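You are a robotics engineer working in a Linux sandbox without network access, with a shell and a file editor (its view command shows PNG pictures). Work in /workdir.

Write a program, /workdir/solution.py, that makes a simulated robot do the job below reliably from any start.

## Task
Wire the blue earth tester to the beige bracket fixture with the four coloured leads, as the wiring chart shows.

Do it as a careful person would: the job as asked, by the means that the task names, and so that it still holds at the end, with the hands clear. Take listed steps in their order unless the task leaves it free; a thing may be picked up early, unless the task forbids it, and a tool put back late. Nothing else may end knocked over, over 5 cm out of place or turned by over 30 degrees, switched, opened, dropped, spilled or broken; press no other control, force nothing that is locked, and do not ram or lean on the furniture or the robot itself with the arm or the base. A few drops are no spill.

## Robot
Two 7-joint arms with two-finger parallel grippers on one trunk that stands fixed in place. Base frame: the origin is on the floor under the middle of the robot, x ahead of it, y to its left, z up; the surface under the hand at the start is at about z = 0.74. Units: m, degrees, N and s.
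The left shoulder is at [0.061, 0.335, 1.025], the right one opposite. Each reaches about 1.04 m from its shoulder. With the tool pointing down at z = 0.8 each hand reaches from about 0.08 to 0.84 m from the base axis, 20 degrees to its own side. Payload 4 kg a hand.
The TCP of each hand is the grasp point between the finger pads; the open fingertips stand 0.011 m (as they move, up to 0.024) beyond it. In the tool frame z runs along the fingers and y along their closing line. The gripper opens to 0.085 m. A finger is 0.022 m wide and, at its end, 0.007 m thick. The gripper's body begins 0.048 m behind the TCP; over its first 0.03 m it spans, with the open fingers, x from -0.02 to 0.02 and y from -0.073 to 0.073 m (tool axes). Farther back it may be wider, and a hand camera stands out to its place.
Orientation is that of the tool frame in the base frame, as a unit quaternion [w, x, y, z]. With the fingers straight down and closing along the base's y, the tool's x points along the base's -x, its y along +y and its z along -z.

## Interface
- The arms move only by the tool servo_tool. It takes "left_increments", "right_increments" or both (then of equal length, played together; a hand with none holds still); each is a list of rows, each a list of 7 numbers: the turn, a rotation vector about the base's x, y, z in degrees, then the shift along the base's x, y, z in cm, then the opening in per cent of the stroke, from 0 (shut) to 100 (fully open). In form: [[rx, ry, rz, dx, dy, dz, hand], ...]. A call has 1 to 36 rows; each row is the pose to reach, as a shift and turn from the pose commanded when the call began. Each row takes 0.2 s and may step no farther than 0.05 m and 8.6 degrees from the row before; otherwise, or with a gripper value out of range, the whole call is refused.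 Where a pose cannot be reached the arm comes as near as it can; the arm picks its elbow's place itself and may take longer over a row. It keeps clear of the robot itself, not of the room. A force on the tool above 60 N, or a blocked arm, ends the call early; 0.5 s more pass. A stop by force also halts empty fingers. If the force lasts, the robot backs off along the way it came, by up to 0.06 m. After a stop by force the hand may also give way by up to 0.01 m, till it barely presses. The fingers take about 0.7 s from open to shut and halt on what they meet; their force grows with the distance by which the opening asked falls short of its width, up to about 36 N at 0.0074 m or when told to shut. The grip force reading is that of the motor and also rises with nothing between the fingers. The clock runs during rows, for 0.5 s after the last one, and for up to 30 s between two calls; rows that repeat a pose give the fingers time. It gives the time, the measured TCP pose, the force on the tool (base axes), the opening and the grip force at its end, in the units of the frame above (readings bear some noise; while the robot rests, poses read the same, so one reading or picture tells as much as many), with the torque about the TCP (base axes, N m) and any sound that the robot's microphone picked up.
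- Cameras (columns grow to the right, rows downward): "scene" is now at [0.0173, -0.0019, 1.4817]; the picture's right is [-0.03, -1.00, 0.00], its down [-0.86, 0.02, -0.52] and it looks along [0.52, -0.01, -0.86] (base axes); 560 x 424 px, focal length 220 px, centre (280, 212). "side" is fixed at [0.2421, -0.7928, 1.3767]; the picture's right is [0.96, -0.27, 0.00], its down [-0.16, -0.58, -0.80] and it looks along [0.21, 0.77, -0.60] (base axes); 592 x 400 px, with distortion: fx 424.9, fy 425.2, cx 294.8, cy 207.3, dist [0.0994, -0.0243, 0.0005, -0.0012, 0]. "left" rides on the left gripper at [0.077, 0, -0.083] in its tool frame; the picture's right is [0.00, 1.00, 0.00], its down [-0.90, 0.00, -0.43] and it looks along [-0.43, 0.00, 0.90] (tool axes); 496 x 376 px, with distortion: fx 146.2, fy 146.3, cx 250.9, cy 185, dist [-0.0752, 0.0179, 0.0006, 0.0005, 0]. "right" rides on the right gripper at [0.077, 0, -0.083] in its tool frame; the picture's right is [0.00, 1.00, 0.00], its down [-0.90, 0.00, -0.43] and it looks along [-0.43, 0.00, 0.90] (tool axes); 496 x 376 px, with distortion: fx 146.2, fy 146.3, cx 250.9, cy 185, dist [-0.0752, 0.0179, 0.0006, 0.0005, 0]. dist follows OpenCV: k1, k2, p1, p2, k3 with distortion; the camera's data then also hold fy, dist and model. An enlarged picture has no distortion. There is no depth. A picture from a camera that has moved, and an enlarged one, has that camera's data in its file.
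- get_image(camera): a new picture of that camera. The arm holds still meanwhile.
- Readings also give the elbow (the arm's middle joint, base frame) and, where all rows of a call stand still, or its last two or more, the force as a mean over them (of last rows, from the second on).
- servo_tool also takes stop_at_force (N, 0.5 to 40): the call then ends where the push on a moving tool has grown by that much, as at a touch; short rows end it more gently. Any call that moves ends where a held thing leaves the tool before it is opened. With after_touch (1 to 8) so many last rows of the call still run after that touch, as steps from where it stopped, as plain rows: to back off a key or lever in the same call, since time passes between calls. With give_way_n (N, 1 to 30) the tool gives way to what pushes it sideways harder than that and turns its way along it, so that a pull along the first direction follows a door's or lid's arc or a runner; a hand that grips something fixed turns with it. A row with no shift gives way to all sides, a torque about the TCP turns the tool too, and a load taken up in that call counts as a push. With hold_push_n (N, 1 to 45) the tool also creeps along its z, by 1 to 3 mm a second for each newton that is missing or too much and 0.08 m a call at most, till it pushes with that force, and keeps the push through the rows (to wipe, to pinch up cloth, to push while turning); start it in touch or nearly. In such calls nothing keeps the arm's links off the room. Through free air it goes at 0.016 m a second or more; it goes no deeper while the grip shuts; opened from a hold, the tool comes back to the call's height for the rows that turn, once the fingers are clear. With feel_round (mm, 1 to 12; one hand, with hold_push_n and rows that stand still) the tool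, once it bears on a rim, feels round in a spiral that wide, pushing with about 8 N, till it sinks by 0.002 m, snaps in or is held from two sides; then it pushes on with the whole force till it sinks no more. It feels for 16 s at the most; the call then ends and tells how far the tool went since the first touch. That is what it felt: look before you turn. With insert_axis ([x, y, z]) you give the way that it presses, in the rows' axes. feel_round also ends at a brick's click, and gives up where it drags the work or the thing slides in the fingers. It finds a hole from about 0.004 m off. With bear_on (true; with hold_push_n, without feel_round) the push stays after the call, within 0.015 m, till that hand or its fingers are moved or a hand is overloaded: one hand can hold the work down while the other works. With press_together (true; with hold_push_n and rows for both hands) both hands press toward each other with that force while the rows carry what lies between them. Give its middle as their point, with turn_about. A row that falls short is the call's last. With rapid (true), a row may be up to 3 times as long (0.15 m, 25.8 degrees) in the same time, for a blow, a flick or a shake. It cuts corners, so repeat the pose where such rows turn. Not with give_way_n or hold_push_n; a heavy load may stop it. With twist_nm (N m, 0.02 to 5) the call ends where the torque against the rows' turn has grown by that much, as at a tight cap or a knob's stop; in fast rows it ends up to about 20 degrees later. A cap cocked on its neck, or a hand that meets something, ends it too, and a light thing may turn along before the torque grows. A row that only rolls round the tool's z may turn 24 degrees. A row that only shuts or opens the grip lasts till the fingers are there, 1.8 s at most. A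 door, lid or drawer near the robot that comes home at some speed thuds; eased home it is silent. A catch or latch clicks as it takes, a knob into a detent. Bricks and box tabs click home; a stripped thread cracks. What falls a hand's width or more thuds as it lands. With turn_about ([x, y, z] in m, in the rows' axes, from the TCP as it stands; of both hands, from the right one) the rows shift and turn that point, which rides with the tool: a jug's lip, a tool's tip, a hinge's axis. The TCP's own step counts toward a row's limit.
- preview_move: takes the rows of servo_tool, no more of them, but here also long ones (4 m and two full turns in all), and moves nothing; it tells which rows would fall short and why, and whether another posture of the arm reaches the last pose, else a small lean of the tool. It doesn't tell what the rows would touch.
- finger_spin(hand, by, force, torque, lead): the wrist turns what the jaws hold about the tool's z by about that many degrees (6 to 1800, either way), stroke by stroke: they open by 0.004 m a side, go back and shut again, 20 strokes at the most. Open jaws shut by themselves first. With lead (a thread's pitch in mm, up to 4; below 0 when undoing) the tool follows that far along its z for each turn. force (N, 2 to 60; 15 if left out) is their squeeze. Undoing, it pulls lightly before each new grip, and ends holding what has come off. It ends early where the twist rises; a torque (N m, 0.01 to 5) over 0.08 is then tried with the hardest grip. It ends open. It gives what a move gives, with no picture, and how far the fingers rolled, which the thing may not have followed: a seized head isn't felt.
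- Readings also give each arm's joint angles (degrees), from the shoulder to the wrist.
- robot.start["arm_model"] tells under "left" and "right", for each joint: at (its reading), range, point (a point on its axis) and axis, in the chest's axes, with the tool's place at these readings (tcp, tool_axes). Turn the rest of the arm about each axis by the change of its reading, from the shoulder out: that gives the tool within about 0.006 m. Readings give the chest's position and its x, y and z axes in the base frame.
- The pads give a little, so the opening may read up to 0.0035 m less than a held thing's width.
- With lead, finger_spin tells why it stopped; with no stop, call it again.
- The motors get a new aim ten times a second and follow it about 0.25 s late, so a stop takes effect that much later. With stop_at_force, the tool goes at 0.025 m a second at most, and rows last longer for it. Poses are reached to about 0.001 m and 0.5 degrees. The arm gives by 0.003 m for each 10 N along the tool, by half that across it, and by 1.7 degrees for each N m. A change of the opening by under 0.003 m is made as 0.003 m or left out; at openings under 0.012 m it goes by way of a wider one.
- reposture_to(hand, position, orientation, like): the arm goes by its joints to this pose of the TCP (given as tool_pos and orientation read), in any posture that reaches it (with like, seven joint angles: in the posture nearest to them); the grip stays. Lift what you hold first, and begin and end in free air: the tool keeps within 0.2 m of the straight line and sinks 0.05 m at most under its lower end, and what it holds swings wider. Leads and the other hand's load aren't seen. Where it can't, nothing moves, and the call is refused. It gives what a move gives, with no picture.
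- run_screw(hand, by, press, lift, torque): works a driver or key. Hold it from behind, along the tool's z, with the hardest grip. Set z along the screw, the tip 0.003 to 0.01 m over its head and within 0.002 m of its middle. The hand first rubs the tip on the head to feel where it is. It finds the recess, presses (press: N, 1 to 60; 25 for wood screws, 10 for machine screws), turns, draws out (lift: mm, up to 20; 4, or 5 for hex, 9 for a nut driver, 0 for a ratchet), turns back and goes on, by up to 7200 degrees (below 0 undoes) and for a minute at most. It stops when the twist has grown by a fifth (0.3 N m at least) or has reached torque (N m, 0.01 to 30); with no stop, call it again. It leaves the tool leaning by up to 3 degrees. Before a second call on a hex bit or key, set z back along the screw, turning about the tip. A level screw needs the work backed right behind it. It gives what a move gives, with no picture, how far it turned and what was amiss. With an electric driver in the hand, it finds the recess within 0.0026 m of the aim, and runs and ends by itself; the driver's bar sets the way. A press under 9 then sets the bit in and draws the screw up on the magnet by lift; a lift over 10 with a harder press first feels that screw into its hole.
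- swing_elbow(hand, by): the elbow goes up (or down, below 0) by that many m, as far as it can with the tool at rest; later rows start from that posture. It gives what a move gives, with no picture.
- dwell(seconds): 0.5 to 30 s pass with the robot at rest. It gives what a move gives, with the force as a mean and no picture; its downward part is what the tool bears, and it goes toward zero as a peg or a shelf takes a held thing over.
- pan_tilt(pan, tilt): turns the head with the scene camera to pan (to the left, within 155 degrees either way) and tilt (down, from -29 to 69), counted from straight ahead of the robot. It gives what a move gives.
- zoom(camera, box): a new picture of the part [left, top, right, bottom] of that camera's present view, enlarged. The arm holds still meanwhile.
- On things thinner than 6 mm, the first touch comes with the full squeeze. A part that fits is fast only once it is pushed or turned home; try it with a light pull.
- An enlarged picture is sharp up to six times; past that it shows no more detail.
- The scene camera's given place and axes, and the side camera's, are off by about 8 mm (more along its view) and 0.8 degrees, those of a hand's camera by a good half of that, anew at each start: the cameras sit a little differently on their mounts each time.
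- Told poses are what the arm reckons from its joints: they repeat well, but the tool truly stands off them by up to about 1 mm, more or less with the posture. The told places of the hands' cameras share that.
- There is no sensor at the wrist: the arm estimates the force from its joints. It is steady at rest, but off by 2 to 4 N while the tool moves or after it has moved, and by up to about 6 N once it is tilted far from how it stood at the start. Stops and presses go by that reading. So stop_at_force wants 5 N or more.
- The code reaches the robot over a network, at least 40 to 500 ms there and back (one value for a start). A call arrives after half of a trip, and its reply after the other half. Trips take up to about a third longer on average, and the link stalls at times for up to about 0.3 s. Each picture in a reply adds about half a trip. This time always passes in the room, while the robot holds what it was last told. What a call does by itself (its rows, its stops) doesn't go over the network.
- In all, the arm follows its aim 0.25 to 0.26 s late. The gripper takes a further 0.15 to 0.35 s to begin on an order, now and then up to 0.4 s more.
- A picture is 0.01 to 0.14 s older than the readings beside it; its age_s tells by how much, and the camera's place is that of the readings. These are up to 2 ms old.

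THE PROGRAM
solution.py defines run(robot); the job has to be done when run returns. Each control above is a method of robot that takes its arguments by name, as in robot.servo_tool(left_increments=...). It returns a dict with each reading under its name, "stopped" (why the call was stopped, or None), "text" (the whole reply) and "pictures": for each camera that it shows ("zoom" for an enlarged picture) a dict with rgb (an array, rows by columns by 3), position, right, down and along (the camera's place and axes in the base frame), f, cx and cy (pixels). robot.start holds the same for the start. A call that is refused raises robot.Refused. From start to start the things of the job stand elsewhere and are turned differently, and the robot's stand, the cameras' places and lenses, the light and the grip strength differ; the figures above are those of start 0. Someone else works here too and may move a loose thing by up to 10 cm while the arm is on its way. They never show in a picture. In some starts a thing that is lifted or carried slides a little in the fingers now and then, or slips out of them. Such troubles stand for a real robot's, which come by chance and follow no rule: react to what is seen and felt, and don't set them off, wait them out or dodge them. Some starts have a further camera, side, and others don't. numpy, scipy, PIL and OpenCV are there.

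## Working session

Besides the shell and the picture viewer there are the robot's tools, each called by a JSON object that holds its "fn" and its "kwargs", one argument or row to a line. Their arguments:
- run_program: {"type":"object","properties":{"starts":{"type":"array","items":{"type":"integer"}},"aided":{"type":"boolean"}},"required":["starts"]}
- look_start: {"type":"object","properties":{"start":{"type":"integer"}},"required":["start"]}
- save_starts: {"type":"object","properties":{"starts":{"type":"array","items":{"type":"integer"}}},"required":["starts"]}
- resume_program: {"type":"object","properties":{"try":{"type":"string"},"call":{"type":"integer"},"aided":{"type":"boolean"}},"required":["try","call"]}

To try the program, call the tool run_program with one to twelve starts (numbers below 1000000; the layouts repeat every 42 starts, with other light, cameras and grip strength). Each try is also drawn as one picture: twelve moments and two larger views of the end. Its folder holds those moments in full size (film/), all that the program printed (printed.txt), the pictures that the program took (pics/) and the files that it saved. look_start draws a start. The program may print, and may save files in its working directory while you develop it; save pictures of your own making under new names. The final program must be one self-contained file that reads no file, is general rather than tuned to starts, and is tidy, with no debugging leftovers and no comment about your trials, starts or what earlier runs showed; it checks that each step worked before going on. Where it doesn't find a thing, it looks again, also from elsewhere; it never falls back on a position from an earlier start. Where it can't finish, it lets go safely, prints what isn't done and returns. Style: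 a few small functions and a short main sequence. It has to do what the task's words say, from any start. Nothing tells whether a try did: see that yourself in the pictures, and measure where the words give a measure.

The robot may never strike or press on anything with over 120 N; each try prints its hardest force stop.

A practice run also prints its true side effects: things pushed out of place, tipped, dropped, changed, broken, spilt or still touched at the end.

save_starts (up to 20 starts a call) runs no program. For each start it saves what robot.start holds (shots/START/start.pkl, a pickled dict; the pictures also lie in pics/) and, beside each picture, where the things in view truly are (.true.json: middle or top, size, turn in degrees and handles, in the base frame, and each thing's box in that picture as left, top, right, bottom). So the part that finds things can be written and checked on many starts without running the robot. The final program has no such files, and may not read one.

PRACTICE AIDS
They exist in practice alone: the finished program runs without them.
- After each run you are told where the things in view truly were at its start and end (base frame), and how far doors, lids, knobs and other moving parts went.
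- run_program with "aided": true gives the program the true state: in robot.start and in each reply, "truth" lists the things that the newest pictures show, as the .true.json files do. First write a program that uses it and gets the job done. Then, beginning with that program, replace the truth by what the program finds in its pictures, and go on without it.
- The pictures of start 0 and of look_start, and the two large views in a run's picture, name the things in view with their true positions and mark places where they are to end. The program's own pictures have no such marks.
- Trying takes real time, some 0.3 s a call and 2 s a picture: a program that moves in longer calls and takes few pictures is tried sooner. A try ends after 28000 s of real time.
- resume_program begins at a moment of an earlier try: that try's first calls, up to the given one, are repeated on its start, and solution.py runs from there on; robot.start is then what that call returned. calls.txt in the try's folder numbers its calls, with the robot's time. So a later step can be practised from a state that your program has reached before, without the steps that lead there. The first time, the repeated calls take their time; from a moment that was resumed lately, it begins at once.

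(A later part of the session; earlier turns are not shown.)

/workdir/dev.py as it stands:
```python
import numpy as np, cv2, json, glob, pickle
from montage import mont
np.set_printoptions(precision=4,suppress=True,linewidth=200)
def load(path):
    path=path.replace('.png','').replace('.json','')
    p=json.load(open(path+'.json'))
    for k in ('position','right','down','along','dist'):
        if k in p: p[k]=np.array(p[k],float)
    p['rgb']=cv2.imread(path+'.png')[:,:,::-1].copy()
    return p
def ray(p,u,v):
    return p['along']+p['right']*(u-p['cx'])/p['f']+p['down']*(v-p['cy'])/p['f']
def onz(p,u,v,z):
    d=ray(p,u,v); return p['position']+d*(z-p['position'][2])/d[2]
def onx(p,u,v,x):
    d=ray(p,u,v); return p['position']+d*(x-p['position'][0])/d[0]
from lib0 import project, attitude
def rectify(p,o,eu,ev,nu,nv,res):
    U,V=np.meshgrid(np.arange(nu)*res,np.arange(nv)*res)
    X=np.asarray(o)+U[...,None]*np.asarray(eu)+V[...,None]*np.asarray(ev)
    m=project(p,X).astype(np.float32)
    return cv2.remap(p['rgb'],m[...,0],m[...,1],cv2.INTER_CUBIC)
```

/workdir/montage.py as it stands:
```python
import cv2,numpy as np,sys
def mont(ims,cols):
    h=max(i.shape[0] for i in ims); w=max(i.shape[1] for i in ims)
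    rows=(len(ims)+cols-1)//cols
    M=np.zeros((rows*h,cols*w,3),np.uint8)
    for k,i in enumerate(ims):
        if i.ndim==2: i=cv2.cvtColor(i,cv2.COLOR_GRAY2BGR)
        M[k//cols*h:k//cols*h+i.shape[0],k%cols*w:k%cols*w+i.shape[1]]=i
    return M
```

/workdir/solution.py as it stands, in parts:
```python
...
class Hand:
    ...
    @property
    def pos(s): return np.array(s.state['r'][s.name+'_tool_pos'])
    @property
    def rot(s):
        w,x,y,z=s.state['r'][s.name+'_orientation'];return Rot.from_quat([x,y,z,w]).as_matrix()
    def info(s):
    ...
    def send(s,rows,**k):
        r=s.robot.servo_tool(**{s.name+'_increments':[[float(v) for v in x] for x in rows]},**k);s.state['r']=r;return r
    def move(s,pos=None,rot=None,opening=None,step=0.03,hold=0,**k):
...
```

View /workdir/view/a.png

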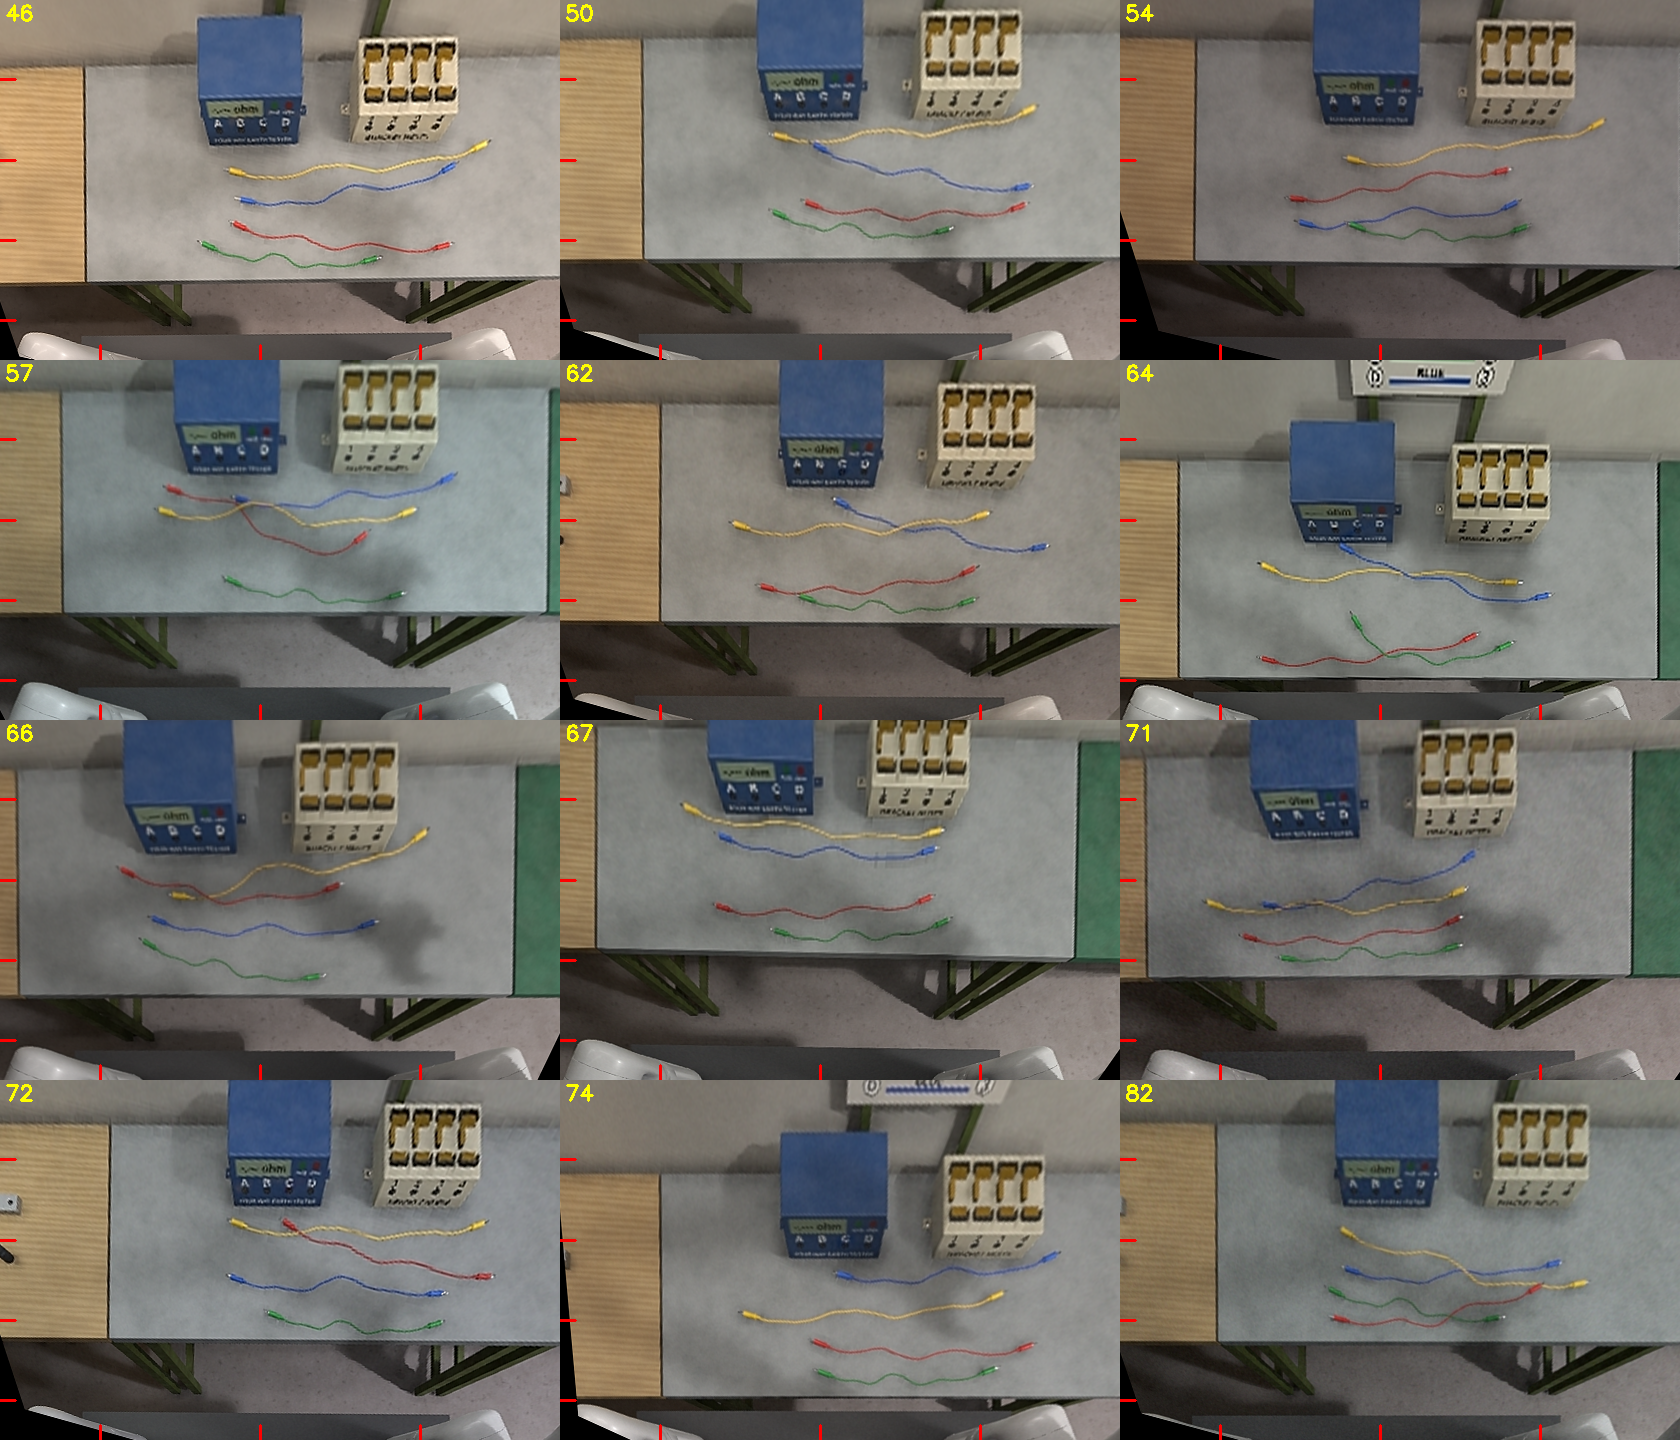

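```bash
cd /workdir
cat > p1.py <<'E'
"""Wires the earth tester to the bracket fixture with the four leads, as the wiring chart shows."""
from dataclasses import dataclass, field

import cv2
import numpy as np
from scipy.optimize import least_squares, linear_sum_assignment
from scipy.spatial.transform import Rotation

X, Y, Z = np.eye(3)

# The bench and the two boxes (m).
TABLE_Z = 0.74
BENCH_FRONT, BENCH_HALF_WIDTH = 0.335, 0.58     # from the boxes' faces, and from their middle
BOX_HALF_WIDTH, BOX_DEPTH = 0.11, 0.17
BOX_HEIGHT = {"tester": 0.122, "fixture": 0.095}
SOCKET_Z, SOCKET_PITCH = TABLE_Z + 0.045, 0.052
SOCKET_LABELS = {"tester": "ABCD", "fixture": "1234"}
HUES = {"red": 0, "yellow": 46, "green": 130, "blue": 217}


class Trouble(Exception):
    """A step did not work out; the caller looks again and tries anew."""


# ---------------------------------------------------------------- geometry

def unit(vector):
    return vector / np.linalg.norm(vector, axis=-1, keepdims=True)


def heading(yaw):
    return np.array([np.cos(np.radians(yaw)), np.sin(np.radians(yaw)), 0.0])


def yaw_of(vector):
    return float(np.degrees(np.arctan2(vector[1], vector[0])))


def attitude(yaw, tilt=0.0, roll=0.0):
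    """Tool axes: fingers down, camera behind as seen along yaw, leaning back by tilt, rolled about yaw."""
    return Rotation.from_euler("yxz", [-tilt, roll, yaw], degrees=True).as_matrix() @ np.diag([-1.0, 1.0, -1.0])


def grid(middle, across, down, half_width, half_height, step):
    """Points of a rectangle in space, laid out like the pixels of a picture."""
    columns, rows = (np.arange(-round(half / step), round(half / step) + 1) * step for half in (half_width, half_height))
    return middle + columns[None, :, None] * across + rows[:, None, None] * down


class View:
    """A picture and its camera, whose told pose is put right by fix (a shift and a turn in its own axes)."""

    def __init__(self, picture, fix=np.zeros(6)):
        self.picture = picture
        told = np.stack([picture[name] for name in ("right", "down", "along")], axis=1)
        self.origin = picture["position"] + told @ fix[:3]
        self.axes = (Rotation.from_matrix(told) * Rotation.from_rotvec(fix[3:])).as_matrix()
        self.centre = np.array([picture["cx"], picture["cy"]]) - 0.5

    def pixels(self, points):
        local = (points - self.origin) @ self.axes
        flat = local[..., :2] / np.maximum(local[..., 2:], 1e-3)
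        if "dist" in self.picture:
            radius = (flat ** 2).sum(axis=-1, keepdims=True)
            flat = flat * (1 + self.picture["dist"][0] * radius + self.picture["dist"][1] * radius ** 2)
        return self.centre + self.picture["f"] * flat

    def rays(self, pixels):
        flat = (pixels - self.centre) / self.picture["f"]
        return unit(flat @ self.axes[:, :2].T + self.axes[:, 2])

    def on_plane(self, pixels, point, normal):
        rays = self.rays(pixels)
        return self.origin + rays * np.expand_dims((point - self.origin) @ normal / (rays @ normal), -1)

    def sample(self, points):
        """The colours seen at a grid of points; black outside the picture."""
        return lookup(self.picture["rgb"].astype(np.float32), self.pixels(points))


def lookup(image, pixels):
    return cv2.remap(image, np.ascontiguousarray(pixels, np.float32), None, cv2.INTER_LINEAR)


def peak(scores):
    """The highest score and its place (column, row), to a fraction of a pixel."""
    _, best, _, (column, row) = cv2.minMaxLoc(scores)
    place = np.array([column, row], float)
    if 0 < column < scores.shape[1] - 1 and 0 < row < scores.shape[0] - 1:
        for axis, (a, b, c) in enumerate((scores[row, column - 1:column + 2], scores[row - 1:row + 2, column])):
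            place[axis] += 0.5 * (a - c) / min(a - 2 * b + c, -1e-9)
    return best, place


# ---------------------------------------------------------------- colours

def balanced(rgb, grey):
    """Takes the colour cast out of a picture, given how the grey bench looks in it."""
    return (rgb * (140.0 / grey)).astype(np.float32)


def colour_mask(rgb, colour):
    hue, saturation, value = cv2.split(cv2.cvtColor(rgb, cv2.COLOR_RGB2HSV))
    off = np.abs((hue - HUES[colour] + 180) % 360 - 180)
    return (off < (18 if colour in ("red", "yellow") else 35)) & (saturation > 0.36) & (value * saturation > 30)


def largest_blob(mask):
    count, labels, stats, _ = cv2.connectedComponentsWithStats(mask.astype(np.uint8))
    if count < 2:
        raise Trouble("a thing that was looked for isn't in the picture")
    return np.argwhere(labels == 1 + np.argmax(stats[1:, cv2.CC_STAT_AREA]))[:, ::-1].astype(float)


# ---------------------------------------------------------------- boxes and sockets

@dataclass
class Box:
    name: str
    middle: np.ndarray      # on the front face, midway between the sockets
    yaw: float = 0.0        # of the way into the sockets

    @property
    def inward(self):
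        return heading(self.yaw)

    @property
    def rightward(self):
        return heading(self.yaw - 90)

    @property
    def sockets(self):
        return self.middle + np.outer(np.arange(4) - 1.5, SOCKET_PITCH * self.rightward)

    def socket(self, label):
        return self.sockets[SOCKET_LABELS[self.name].index(label)]

    def corners(self, margin):
        foot = np.append(self.middle[:2], TABLE_Z)
        return np.array([foot + a * self.inward + b * self.rightward + c * Z
                         for a in (-margin, BOX_DEPTH + margin)
                         for b in (-BOX_HALF_WIDTH - margin, BOX_HALF_WIDTH + margin)
                         for c in (0, BOX_HEIGHT[self.name])])

    def distance(self, points):
        """From each point to the box."""
        offset = points - self.middle
        gaps = [np.abs(offset @ self.inward - BOX_DEPTH / 2) - BOX_DEPTH / 2,
                np.abs(offset @ self.rightward) - BOX_HALF_WIDTH,
                points[..., 2] - TABLE_Z - BOX_HEIGHT[self.name]]
        return np.linalg.norm(np.maximum(gaps, 0), axis=0)


def socket_scores(view, box, middle, half_width, half_height, step, radius=0.0105):
    """How much each place of a part of the face looks like a socket: a bright ring on a dark disc."""
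    blur = max(0.0003, 0.9 * np.linalg.norm(middle - view.origin) / view.picture["f"])
    distance = np.linalg.norm(grid(0, X, Y, radius, radius, step / 3), axis=-1)
    pattern = ((distance > 0.008) | (np.abs(distance - 0.003) < 0.0003)).astype(np.float32)
    size = 2 * round(radius / step) + 1
    pattern = cv2.resize(cv2.GaussianBlur(pattern, (0, 0), 3 * blur / step), (size, size), interpolation=cv2.INTER_AREA)
    points = grid(middle, box.rightward, -Z, half_width + radius, half_height + radius, step)
    scores = cv2.matchTemplate(view.sample(points)[..., 2].copy(), pattern, cv2.TM_CCOEFF_NORMED)
    return scores, points[size // 2, size // 2]


def find_socket(view, box, guess, reach, radius=0.0105):
    """The pixel of the socket near guess, or None."""
    step = 0.0002
    scores, corner = socket_scores(view, box, guess, reach, reach, step, radius)
    best, (column, row) = peak(scores)
    return view.pixels(corner + step * (column * box.rightward - row * Z)) if best > 0.65 else None


def find_socket_row(view, box, reach):
    """Moves a box to where the view shows four sockets in a row, at most reach to either side."""
    step = 0.001
    pitch = round(SOCKET_PITCH / step)
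    scores, corner = socket_scores(view, box, box.middle, reach + 1.5 * SOCKET_PITCH, 0.03, step)
    scores = cv2.dilate(scores, np.ones((5, 5)))
    width = scores.shape[1] - 3 * pitch
    rows = np.mean([scores[:, k * pitch:k * pitch + width] for k in range(4)], axis=0)
    best, (column, row) = peak(cv2.blur(rows, (5, 5)))
    if best < 0.6:
        raise Trouble(f"the {box.name}'s sockets weren't seen")
    middle = corner + step * ((column + 1.5 * pitch) * box.rightward - row * Z)
    return Box(box.name, view.on_plane(view.pixels(middle), SOCKET_Z * Z, Z), box.yaw), best


def tester_guess(view, grey):
    """The tester, roughly, from the lower edge of the largest blue patch."""
    blue = colour_mask(balanced(view.picture["rgb"], grey), "blue").astype(np.uint8)
    points = view.on_plane(largest_blob(cv2.morphologyEx(blue, cv2.MORPH_OPEN, np.ones((7, 7)))), TABLE_Z * Z, Z)
    face = np.percentile(points[:, 0], 1)
    sides = points[points[:, 0] < face + 0.08, 1]
    return Box("tester", np.array([face, (sides.min() + sides.max()) / 2, SOCKET_Z]))
E
cat > t1.py <<'E'
from dev import load,glob,mont
from p1 import *
np.set_printoptions(precision=3,suppress=True,linewidth=200)
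for d in sorted(glob.glob('runs/011_*')):
    v=View(load(d+'/pics/004_scene'));z=View(load(d+'/pics/005_zoom'))
    grey=np.median(v.sample(grid(np.array([0.47,-0.05,TABLE_Z]),Y,X,0.3,0.05,0.01)),axis=(0,1))
    t=tester_guess(v,grey)
    t2,s=find_socket_row(z,t,0.03)
    f,s2=find_socket_row(z,Box('fixture',t2.middle-0.4*Y),0.17)
    print(d[-2:],grey,t.middle,t2.middle,round(s,2),f.middle-t2.middle,round(s2,2))
E
python3 t1.py
```

```text
Traceback (most recent call last):
  File "/workdir/t1.py", line 8, in <module>
    t2,s=find_socket_row(z,t,0.03)
         ~~~~~~~~~~~~~~~^^^^^^^^^^
  File "/workdir/p1.py", line 184, in find_socket_row
    raise Trouble(f"the {box.name}'s sockets weren't seen")
p1.Trouble: the tester's sockets weren't seen
```

```bash
cd /workdir; cat > t1.py <<'E'
from dev import load,glob,mont
from p1 import *
np.set_printoptions(precision=3,suppress=True,linewidth=200)
ims=[]
for d in sorted(glob.glob('runs/011_*')):
    v=View(load(d+'/pics/004_scene'));z=View(load(d+'/pics/005_zoom'))
    grey=np.median(v.sample(grid(np.array([0.47,-0.05,TABLE_Z]),Y,X,0.3,0.05,0.01)),axis=(0,1))
    t=tester_guess(v,grey)
    ims.append(z.sample(grid(t.middle-0.2*Y,-Y,-Z,0.35,0.06,0.001))[...,::-1].astype(np.uint8))
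    try:
        t2,s=find_socket_row(z,t,0.03)
        f,s2=find_socket_row(z,Box('fixture',t2.middle-0.4*Y),0.17)
        print(d[-2:],grey,t.middle,t2.middle,round(s,2),f.middle-t2.middle,round(s2,2))
    except Trouble as e: print(d,t.middle,e)
cv2.imwrite('view/a.png',mont(ims,2))
E
python3 t1.py
```

```text
runs/011_start46 [0.749 0.024 0.785] the tester's sockets weren't seen
runs/011_start50 [0.816 0.025 0.785] the tester's sockets weren't seen
runs/011_start54 [0.804 0.035 0.785] the tester's sockets weren't seen
runs/011_start57 [0.834 0.082 0.785] the tester's sockets weren't seenTraceback (most recent call last):
  File "/workdir/t1.py", line 6, in <module>
    v=View(load(d+'/pics/004_scene'));z=View(load(d+'/pics/005_zoom'))
           ~~~~^^^^^^^^^^^^^^^^^^^^^
  File "/workdir/dev.py", line 6, in load
    p=json.load(open(path+'.json'))
                ~~~~^^^^^^^^^^^^^^
FileNotFoundError: [Errno 2] No such file or directory: 'runs/011_start62/pics/004_scene.json'
```

View /workdir/view/a.png

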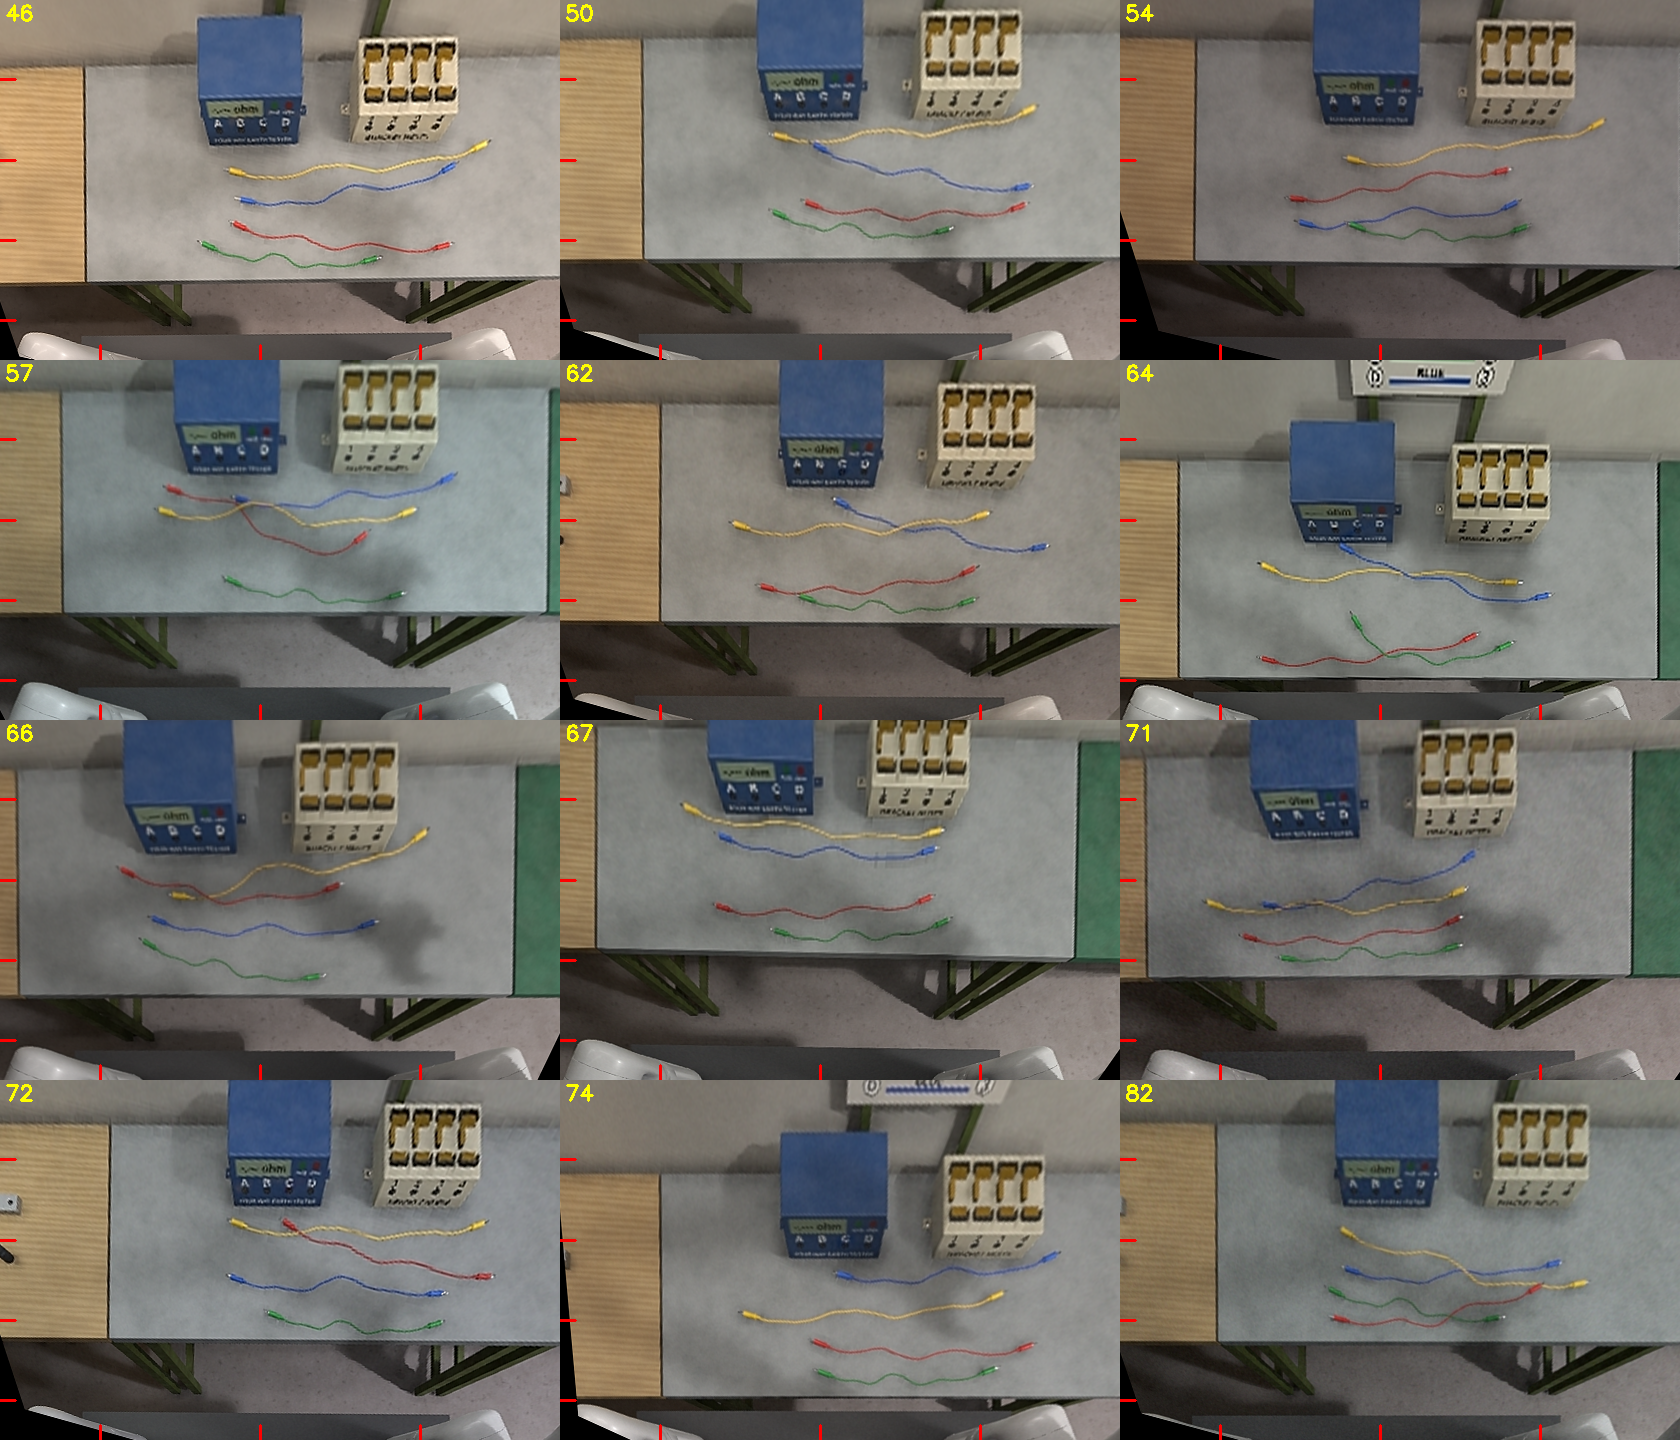

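```bash
cd /workdir; python3 - <<'E'
s=open('p1.py').read()
i=s.index('def tester_guess')
s=s[:i]+'''def tester_guess(view, grey):
    """The tester, roughly, from the far edge of its blue top."""
    blue = colour_mask(balanced(view.picture["rgb"], grey), "blue").astype(np.uint8)
    patch = largest_blob(cv2.morphologyEx(blue, cv2.MORPH_OPEN, np.ones((7, 7))))
    top = view.on_plane(patch, (TABLE_Z + BOX_HEIGHT["tester"]) * Z, Z)
    back = np.percentile(top[:, 0], 99)
    sides = top[top[:, 0] > back - 0.1, 1]
    return Box("tester", np.array([back - BOX_DEPTH, (sides.min() + sides.max()) / 2, SOCKET_Z]))
'''
open('p1.py','w').write(s)
s=open('t1.py').read()
s=s.replace("v=View(load(d+'/pics/004_scene'));z=View(load(d+'/pics/005_zoom'))","v=View(load(sorted(glob.glob(d+'/pics/*scene.png'))[-1]));z=View(load(sorted(glob.glob(d+'/pics/*zoom.png'))[0]))")
open('t1.py','w').write(s)
E
python3 t1.py; ls runs/011_start62/pics | grep png
```

```text
46 [160.906 154.    146.73 ] [0.63  0.018 0.785] [0.633 0.016 0.785] 0.88 [ 0.007 -0.351  0.   ] 0.9
50 [144.739 142.809 135.25 ] [0.694 0.016 0.785] [0.693 0.015 0.785] 0.92 [ 0.003 -0.355  0.   ] 0.94
54 [117.484 111.25  109.12 ] [0.684 0.025 0.785] [0.683 0.026 0.785] 0.92 [-0.005 -0.353  0.   ] 0.93
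57 [119.812 129.814 128.867] [0.709 0.067 0.785] [0.708 0.067 0.785] 0.94 [ 0.002 -0.354  0.   ] 0.97
62 [141.059 134.288 124.25 ] [ 0.672 -0.027  0.785] [ 0.676 -0.028  0.785] 0.91 [-0.003 -0.347  0.   ] 0.94
64 [131.312 133.293 125.062] [0.535 0.077 0.785] [0.539 0.077 0.785] 0.89 [-0.    -0.348  0.   ] 0.91
66 [115.621 116.645 118.562] [0.668 0.171 0.785] [0.661 0.17  0.785] 0.86 [ 0.003 -0.362  0.   ] 0.91
67 [111.52  111.915 107.2  ] [0.756 0.124 0.785] [0.757 0.125 0.785] 0.91 [-0.009 -0.349  0.   ] 0.91
71 [107.713 105.623 102.479] [0.698 0.16  0.785] [0.697 0.16  0.785] 0.9 [ 0.005 -0.354  0.   ] 0.94
72 [125.59  129.438 132.875] [ 0.671 -0.044  0.785] [ 0.679 -0.044  0.785] 0.88 [-0.003 -0.344 -0.   ] 0.92
74 [132.727 132.188 128.555] [ 0.552 -0.034  0.785] [ 0.549 -0.034  0.785] 0.92 [ 0.    -0.356  0.   ] 0.96
82 [108.652 112.719 110.927] [ 0.672 -0.017  0.785] [ 0.677 -0.018  0.785] 0.93 [-0.002 -0.345  0.   ] 0.97
000_left.png
000_right.png
000_scene.png
000_side.png
005_scene.png
006_zoom.png
007_zoom.png
008_zoom.png
```

```bash
cd /workdir; cat > p3.py <<'E'


# ---------------------------------------------------------------- the robot

HAND_CAMERA = np.array([0.077, 0.0, -0.083])                                        # in tool axes
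HAND_CAMERA_AXES = np.array([[0, 1, 0], [-0.902, 0, -0.431], [-0.431, 0, 0.902]]).T
WRIST, FINGERTIP, STROKE = 0.31, 0.024, 0.085       # behind the TCP, beyond the TCP, widest opening


class Camera:
    def __init__(self, robot, name):
        self.robot, self.name = robot, name
        self.lens = robot.start["pictures"][name]
        self.fix = np.zeros(6)
        self.grey = np.full(3, 140.0)

    def whole(self):
        self.lens = self.robot.get_image(camera=self.name)["pictures"][self.name]
        return View(self.lens, self.fix)

    def zoom(self, points):
        """An enlarged view that takes in all these points."""
        size = np.array(self.lens["rgb"].shape[1::-1], float)
        pixels = View(self.lens, self.fix).pixels(np.reshape(points, (-1, 3)))
        half = size * np.clip((np.ptp(pixels, axis=0) / size).max(), 1 / 6, 0.99) / 2
        middle = np.clip((pixels.min(axis=0) + pixels.max(axis=0)) / 2, half, size - half)
        box = np.r_[middle - half, middle + half].round(1).tolist()
        return View(self.robot.zoom(camera=self.name, box=box)["pictures"]["zoom"], self.fix)


class Hand:
    def __init__(self, robot, name):
        self.robot, self.name = robot, name
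        self.side = 1 if name == "left" else -1
        self.shoulder = np.array([0.06, 0.333 * self.side, 1.025])
        self.camera = Camera(robot, name)
        self.reading = robot.start
        self.opening = STROKE
        self.parked = False

    @property
    def position(self):
        return np.array(self.reading[self.name + "_tool_pos"])

    @property
    def axes(self):
        return Rotation.from_quat(np.roll(self.reading[self.name + "_orientation"], -1)).as_matrix()

    @property
    def width(self):
        return self.reading[self.name + "_width"]

    def look(self, points):
        right, down, along = (self.axes @ HAND_CAMERA_AXES).T
        self.camera.lens = dict(self.camera.lens, position=self.position + self.axes @ HAND_CAMERA,
                                right=right, down=down, along=along)
        return self.camera.zoom(points)

    def rows(self, shift, turn, count):
        percent = 100 * self.opening / STROKE
        return [[*(turn * k / count).tolist(), *(100 * shift * k / count).tolist(), percent] for k in range(1, count + 1)]

    def step(self, shift, turn=np.zeros(3), pace=0.03, settle=0, **options):
        """Shifts and turns the tool; tells whether something stopped it."""
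        count = int(np.clip(np.ceil(max(np.linalg.norm(shift) / pace, np.linalg.norm(turn) / 7)), 1, 36 - settle))
        rows = self.rows(shift, turn, count)
        self.parked = False
        self.reading = self.robot.servo_tool(**{self.name + "_increments": rows + rows[-1:] * settle}, **options)
        return self.reading["stopped"] is not None

    def turn_to(self, axes):
        return Rotation.from_matrix(axes @ self.axes.T).as_rotvec(degrees=True)

    def go(self, position, axes=None, **options):
        turn = np.zeros(3) if axes is None else self.turn_to(axes)
        return self.step(position - self.position, turn, **options)

    def grip(self, opening):
        self.opening = opening
        self.step(np.zeros(3))

    def wrist_angle(self, position, yaw):
        """The last joint's angle at this pose if the elbow stands upright."""
        return (175 + self.side * (yaw_of(position - self.shoulder) - yaw) + 175) % 360 - 170

    def travel(self, position, axes):
        """Goes through free air to a pose, in a posture from which the hand can turn to face the boxes."""
        swing = -self.side * yaw_of(position - self.shoulder)
        like = [swing, 25, 0, 95, 0, 60, min(self.wrist_angle(position, yaw_of(-axes[:, 0])), 170)]
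        self.reading = self.robot.reposture_to(hand=self.name, position=position.tolist(), like=like,
                                               orientation=np.roll(Rotation.from_matrix(axes).as_quat(), 1).tolist())
        self.parked = False

    def park(self):
        """Takes the hand out of the scene camera's way."""
        if not self.parked:
            self.travel(np.array([0.23, 0.70 * self.side, 1.08]), attitude(100 * self.side))
            self.parked = True


# ---------------------------------------------------------------- getting to know the bench

def fit_camera(sightings, box=None, spread=(0.004, 0.007)):
    """The camera's fix (and the box's pose, if one is given) that best explains sightings of sockets."""
    def placed(values):
        return Box(box.name, box.middle + values[6:9], box.yaw + np.degrees(values[9]))

    def misfit(values):
        errors = [values[:3] / spread[0], values[3:6] / spread[1]]
        if box:
            errors.append([(placed(values).middle[2] - SOCKET_Z) / 0.0005])
        for view, target, pixel in sightings:
            point = placed(values).sockets[target] if box else target
            errors.append((View(view.picture, values[:6]).pixels(point) - pixel) / view.picture["f"] / 0.0015)
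        return np.concatenate(errors)

    fit = least_squares(misfit, np.zeros(10 if box else 6), x_scale=0.001, loss="soft_l1", f_scale=2)
    return fit.x[:6], box and placed(fit.x)


def measure_box(hand, box):
    """Looks at a box's sockets from several sides, which fixes both them and the hand camera's mount."""
    sightings = []
    for yaw, tilt, back, up in ((0, 0, 0.09, 0.11), (30, 10, 0.10, 0.10), (-20, 10, 0.10, 0.10), (0, 20, 0.11, 0.06)):
        yaw = box.yaw + hand.side * yaw
        pose = box.middle - back * heading(yaw) + up * Z, attitude(yaw, tilt)
        hand.travel(*pose) if hand.parked else hand.go(*pose)
        view = hand.look(box.middle + np.outer([-0.125, 0.125], box.rightward))
        if not sightings:
            box = find_socket_row(view, box, 0.035)[0]
        found = [(view, k, find_socket(view, box, socket, 0.016)) for k, socket in enumerate(box.sockets)]
        sightings += [sighting for sighting in found if sighting[2] is not None]
    if len(sightings) < 9:
        raise Trouble(f"too few of the {box.name}'s sockets were seen")
    hand.camera.fix, box = fit_camera(sightings, box)
    return box


def find_boxes(scene, hands):
    whole = scene.whole()
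    scene.grey = np.median(whole.sample(grid(np.array([0.47, 0, TABLE_Z]), Y, X, 0.3, 0.05, 0.01)), axis=(0, 1))
    tester = tester_guess(whole, scene.grey)
    view = scene.zoom(tester.middle + np.outer([0.15, -0.55], Y))
    tester = find_socket_row(view, tester, 0.03)[0]
    fixture = find_socket_row(view, Box("fixture", tester.middle - 0.37 * Y), 0.1)[0]
    boxes, sightings = {}, []
    for rough in (tester, fixture):
        box = boxes[rough.name] = measure_box(hands[rough.name], rough)
        hands[rough.name].park()
        found = [(view, socket, find_socket(view, rough, guess, 0.008)) for socket, guess in zip(box.sockets, rough.sockets)]
        sightings += [sighting for sighting in found if sighting[2] is not None]
    scene.fix = fit_camera(sightings, spread=(0.007, 0.012))[0]
    return boxes
E
cat p1.py p3.py > solution.py; cat >> solution.py <<'E'
np.set_printoptions(precision=4,suppress=True,linewidth=200)
def run(robot):
    L,R=Hand(robot,'left'),Hand(robot,'right');hands={'tester':L,'fixture':R};scene=Camera(robot,'scene')
    L.park();R.park();robot.pan_tilt(pan=0,tilt=52)
    boxes=find_boxes(scene,hands)
    print(boxes,L.camera.fix,R.camera.fix,scene.fix)
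    c=np.array([0.333,0.122,0.7465])
    L.travel(c+[0,0,0.08],attitude(-20))
    L.go(c+[0,0,0.035]+0.01*heading(-20),attitude(-20));L.look(c)
    L.travel(c+[0,0,0.08],attitude(70))
    L.go(c+[0,0,0.035]+0.04*heading(70),attitude(70));L.look(c)
    p0=L.position;a=[]
    for k in range(6):L.step(0.002*X,settle=0);a.append(L.position-p0-0.002*X*(k+1))
    print(np.array(a).T*1000)
    p0=L.position;a=[]
    for k in range(6):L.step(-0.002*X,settle=3);a.append(L.position-p0+0.002*X*(k+1))
    print(np.array(a).T*1000)
    p0=L.position;a=[]
    for k in range(6):L.step(0*X,settle=0);a.append(L.position-p0)
    print(np.array(a).T*1000)
    p0=L.position;a=[]
    for k in range(6):L.step(0.0005*(Y+Z),settle=1);a.append(L.position-p0-0.0005*(Y+Z)*(k+1))
    print(np.array(a).T*1000)
    L.park()
    v=scene.zoom([c+[0.1,0.1,0],c-[0.1,0.2,0]])
    pts=grid(c-0.085*Y,X,Y,0.04,0.01,0.001);m=colour_mask(balanced(v.sample(pts),scene.grey),'red')
    g=pts[m].mean(0);a=pts[:5][m[:5]].mean(0);b=pts[-5:][m[-5:]].mean(0);yaw=yaw_of(b-a);g[2]=TABLE_Z;print(g,yaw)
    L.grip(0.02);L.travel(g+0.10*Z,attitude(yaw));L.go(g+0.035*Z);L.look(g)
    print(L.step(-0.02*Z,pace=0.002,stop_at_force=5),L.position)
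    L.step(0.001*Z);L.grip(0);print(L.position,L.width,L.reading['left_gripper_force'])
    side=Camera(robot,'side');side.zoom([g+0.1*Y+0.1*Z,g-0.1*Y])
    L.step(0.06*Z);side.zoom([g+0.1*Y+0.1*Z,g-0.1*Y]);print(L.width)
    print(L.go(np.array([0.36,0.18,0.84]),attitude(30),stop_at_force=10),L.reading['t'],L.width)
    side.zoom([L.position+0.15*Y+0.05*Z,L.position-0.1*Y-0.1*Z])
    print(L.go(np.array([0.33,0.16,0.768]),stop_at_force=10),L.reading['t'],L.width)
    L.grip(0.02);L.step(0.08*Z);L.park();scene.zoom([c+[0.2,0.25,0],c-[0.1,0.5,0]])
E
```

```text
(no output)
```

{"fn": "run_program", "kwargs": {
  "starts": [0]
}}

```text
start 0: the program crashed; ended at 15 s after 7 calls; force stops 0; side effects: none; picture: runs/012_start0/film.png
truly, at the start (base frame, m): red test lead middle [0.315, -0.131, 0.743]; red plug middle [0.333, 0.122, 0.746], turned -20.0 degrees; red plug middle [0.333, -0.385, 0.746], turned -160.0 degrees; yellow test lead middle [0.447, -0.024, 0.742]; yellow plug middle [0.468, 0.279, 0.746], turned -20.0 degrees; yellow plug middle [0.463, -0.328, 0.746], turned -160.0 degrees; green test lead middle [0.227, -0.036, 0.743]; green plug middle [0.241, 0.168, 0.746], turned -19.0 degrees; green plug middle [0.25, -0.239, 0.746], turned -159.0 degrees; blue test lead middle [0.369, -0.1, 0.743]; blue plug middle [0.388, 0.154, 0.746], turned -20.0 degrees; blue plug middle [0.388, -0.354, 0.746], turned -160.0 degrees
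truly, at the end (base frame, m): red test lead middle [0.315, -0.131, 0.743]; red plug middle [0.333, 0.122, 0.746], turned -20.0 degrees; red plug middle [0.333, -0.385, 0.746], turned -160.0 degrees; yellow test lead middle [0.447, -0.024, 0.742]; yellow plug middle [0.468, 0.279, 0.746], turned -20.0 degrees; yellow plug middle [0.463, -0.328, 0.746], turned -160.0 degrees; green test lead middle [0.227, -0.036, 0.743]; green plug middle [0.241, 0.168, 0.746], turned -19.0 degrees; green plug middle [0.25, -0.239, 0.746], turned -159.0 degrees; blue test lead middle [0.369, -0.1, 0.743]; blue plug middle [0.388, 0.154, 0.746], turned -20.0 degrees; blue plug middle [0.388, -0.354, 0.746], turned -160.0 degrees; ring gauge middle [0.275, -0.89, 0.751], turned -90.0 degrees; thick pin gauge middle [0.27, -0.96, 0.762], turned -90.0 degrees
Traceback (most recent call last):
  File "solution.py", line 354, in run
    boxes=find_boxes(scene,hands)
  File "solution.py", line 344, in find_boxes
    box = boxes[rough.name] = measure_box(hands[rough.name], rough)
                              ~~~~~~~~~~~^^^^^^^^^^^^^^^^^^^^^^^^^^
  File "solution.py", line 326, in measure_box
    box = find_socket_row(view, box, 0.035)[0]
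          ~~~~~~~~~~~~~~~^^^^^^^^^^^^^^^^^^
  File "solution.py", line 184, in find_socket_row
    raise Trouble(f"the {box.name}'s sockets weren't seen")
<run_path>.Trouble: the tester's sockets weren't seen
```

```bash
cd /workdir; python3 -c "
from dev import *
f=sorted(glob.glob('runs/012_start0/pics/*zoom.png'));print(f[-9:])
cv2.imwrite('view/b.png',mont([cv2.imread(k) for k in f[-8:] if k!=f[-6]],4))"
```

```text
['runs/012_start0/pics/006_zoom.png', 'runs/012_start0/pics/009_zoom.png']Traceback (most recent call last):
  File "<string>", line 4, in <module>
    cv2.imwrite('view/b.png',mont([cv2.imread(k) for k in f[-8:] if k!=f[-6]],4))
                                                                       ~^^^^
IndexError: list index out of range
```

```bash
cd /workdir; python3 -c "
from dev import *
from p1 import *
p=load('runs/012_start0/pics/009_zoom');v=View(p);print(p['position'],p['f'])
b=Box('tester',np.array([0.52,0.078,0.785]))
s,c=socket_scores(v,b,b.middle,0.113,0.03,0.001);print(s.max())
cv2.imwrite('view/b.png',mont([p['rgb'][...,::-1],cv2.resize(v.sample(grid(b.middle,-Y,-Z,0.123,0.04,0.001))[...,::-1].astype(np.uint8),None,fx=2,fy=2)],2))"
```

```text
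[0.344  0.0779 0.9772] 477.2
0.92540616
```

View /workdir/view/b.png

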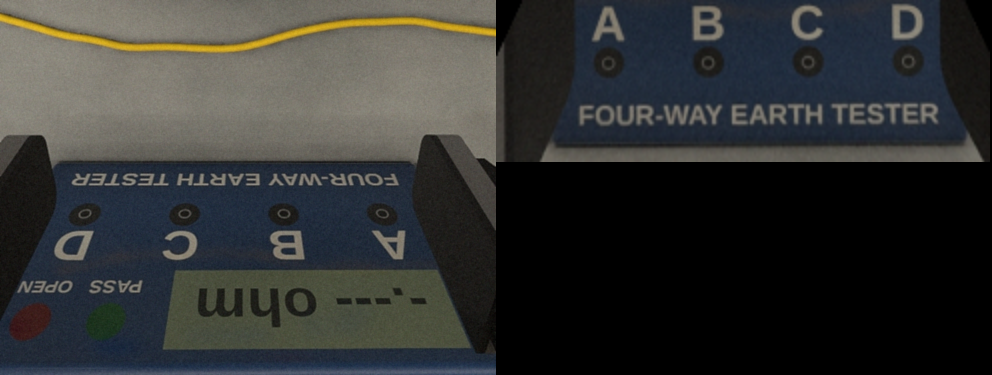

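```bash
cd /workdir; sed -i 's/cv2.dilate(scores, np.ones((5, 5)))/cv2.dilate(scores, np.ones((7, 13)))/; s/cv2.blur(rows, (5, 5))/cv2.blur(rows, (7, 5))/' p1.py solution.py; python3 t1.py | cut -c30-
```

```text
[0.63  0.018 0.785] [0.633 0.018 0.785] 0.9 [ 0.007 -0.35   0.   ] 0.92
[0.694 0.016 0.785] [0.693 0.017 0.785] 0.93 [ 0.003 -0.355  0.   ] 0.95
[0.684 0.025 0.785] [0.683 0.027 0.785] 0.94 [-0.005 -0.354  0.   ] 0.96
[0.709 0.067 0.785] [0.708 0.068 0.785] 0.94 [ 0.002 -0.353  0.   ] 0.97
[ 0.672 -0.027  0.785] [ 0.676 -0.026  0.785] 0.92 [-0.003 -0.346  0.   ] 0.95
[0.535 0.077 0.785] [0.539 0.078 0.785] 0.89 [-0.    -0.347  0.   ] 0.92
[0.668 0.171 0.785] [0.661 0.17  0.785] 0.93 [ 0.003 -0.362  0.   ] 0.96
[0.756 0.124 0.785] [0.758 0.127 0.785] 0.93 [-0.009 -0.35   0.   ] 0.94
[0.698 0.16  0.785] [0.697 0.161 0.785] 0.91 [ 0.005 -0.353  0.   ] 0.95
[ 0.671 -0.044  0.785] [ 0.679 -0.044  0.785] 0.92 [-0.002 -0.342 -0.   ] 0.93
[ 0.552 -0.034  0.785] [ 0.55  -0.033  0.785] 0.94 [-0.    -0.355  0.   ] 0.96
[ 0.672 -0.017  0.785] [ 0.677 -0.017  0.785] 0.94 [-0.002 -0.344  0.   ] 0.97
```

{"fn": "run_program", "kwargs": {
  "starts": [0]
}}

```text
start 0: the program ran to its end; ended at 120 s after 72 calls; force stops 0; side effects: none; picture: runs/013_start0/film.png
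truly, at the start (base frame, m): red test lead middle [0.315, -0.131, 0.743]; red plug middle [0.333, 0.122, 0.746], turned -20.0 degrees; red plug middle [0.333, -0.385, 0.746], turned -160.0 degrees; yellow test lead middle [0.447, -0.024, 0.742]; yellow plug middle [0.468, 0.279, 0.746], turned -20.0 degrees; yellow plug middle [0.463, -0.328, 0.746], turned -160.0 degrees; green test lead middle [0.227, -0.036, 0.743]; green plug middle [0.241, 0.168, 0.746], turned -19.0 degrees; green plug middle [0.25, -0.239, 0.746], turned -159.0 degrees; blue test lead middle [0.369, -0.1, 0.743]; blue plug middle [0.388, 0.154, 0.746], turned -20.0 degrees; blue plug middle [0.388, -0.354, 0.746], turned -160.0 degrees
truly, at the end (base frame, m): red test lead middle [0.296, 0.016, 0.744]; red plug middle [0.399, 0.218, 0.747], turned 136.0 degrees; red plug middle [0.335, -0.22, 0.747], turned 6.0 degrees; yellow test lead middle [0.447, -0.024, 0.742]; yellow plug middle [0.468, 0.279, 0.746], turned -20.0 degrees; yellow plug middle [0.463, -0.328, 0.746], turned -160.0 degrees; green test lead middle [0.227, -0.036, 0.743]; green plug middle [0.241, 0.168, 0.746], turned -19.0 degrees; green plug middle [0.25, -0.239, 0.746], turned -159.0 degrees; blue test lead middle [0.369, -0.1, 0.743]; blue plug middle [0.388, 0.154, 0.746], turned -20.0 degrees; blue plug middle [0.388, -0.354, 0.746], turned -160.0 degrees; ring gauge middle [0.275, -0.89, 0.751], turned -90.0 degrees; piercing punch middle [0.435, 0.856, 0.768], turned -90.0 degrees; thick pin gauge middle [0.27, -0.96, 0.762], turned -90.0 degrees; piercing punch middle [0.435, 0.904, 0.768], turned -90.0 degrees
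{'tester': Box(name='tester', middle=array([0.5332, 0.0753, 0.785 ]), yaw=np.float64(0.3557989317473373)), 'fixture': Box(name='fixture', middle=array([ 0.5344, -0.2754,  0.785 ]), yaw=np.float64(0.22291885452007795))} [ 0.0005  0.0045  0.0041 -0.0012  0.0161 -0.004 ] [-0.0037 -0.0006  0.0027  0.0034 -0.0036  0.0014] [ 0.0019 -0.005   0.013   0.0155 -0.0004 -0.0113]
[[ 0.4  0.3  0.1  0.2  0.7  0.7]
 [-0.2 -0.3 -0.5 -0.3 -0.4 -0.4]
 [ 0.4  0.7  0.3  0.2  0.4  0.3]]
[[-0.3 -0.   0.1 -0.1 -0.1 -0. ]
 [ 0.   0.1  0.1  0.1  0.1  0.1]
 [-0.1  0.   0.1 -0.1 -0.1 -0.2]]
[[0.  0.  0.  0.  0.  0. ]
 [0.1 0.1 0.1 0.1 0.1 0.1]
 [0.  0.  0.  0.  0.  0. ]]
[[ 0.   0.   0.  -0.1 -0.2 -0.2]
 [ 0.5  0.   0.1 -0.4  0.3 -0.2]
 [ 0.9  0.2  0.8  0.1  0.9  0.2]]
[0.31   0.0367 0.74  ] 94.34933373471816
True [0.3094 0.0361 0.7633]
[0.3094 0.0362 0.7645] 0.0033 35.4
0.0033
False 108.5 0.0033
False 112.6 0.0033
```

```bash
cd /workdir; python3 -c "
from dev import *
f=sorted(glob.glob('runs/013_start0/pics/*zoom.png'));print(f[-9:])
cv2.imwrite('view/b.png',mont([cv2.imread(k) for k in f[-8:] if k!=f[-6]],4))"
```

```text
['runs/013_start0/pics/027_zoom.png', 'runs/013_start0/pics/033_zoom.png', 'runs/013_start0/pics/037_zoom.png', 'runs/013_start0/pics/069_zoom.png', 'runs/013_start0/pics/074_zoom.png', 'runs/013_start0/pics/079_zoom.png', 'runs/013_start0/pics/081_zoom.png', 'runs/013_start0/pics/084_zoom.png', 'runs/013_start0/pics/090_zoom.png']
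```

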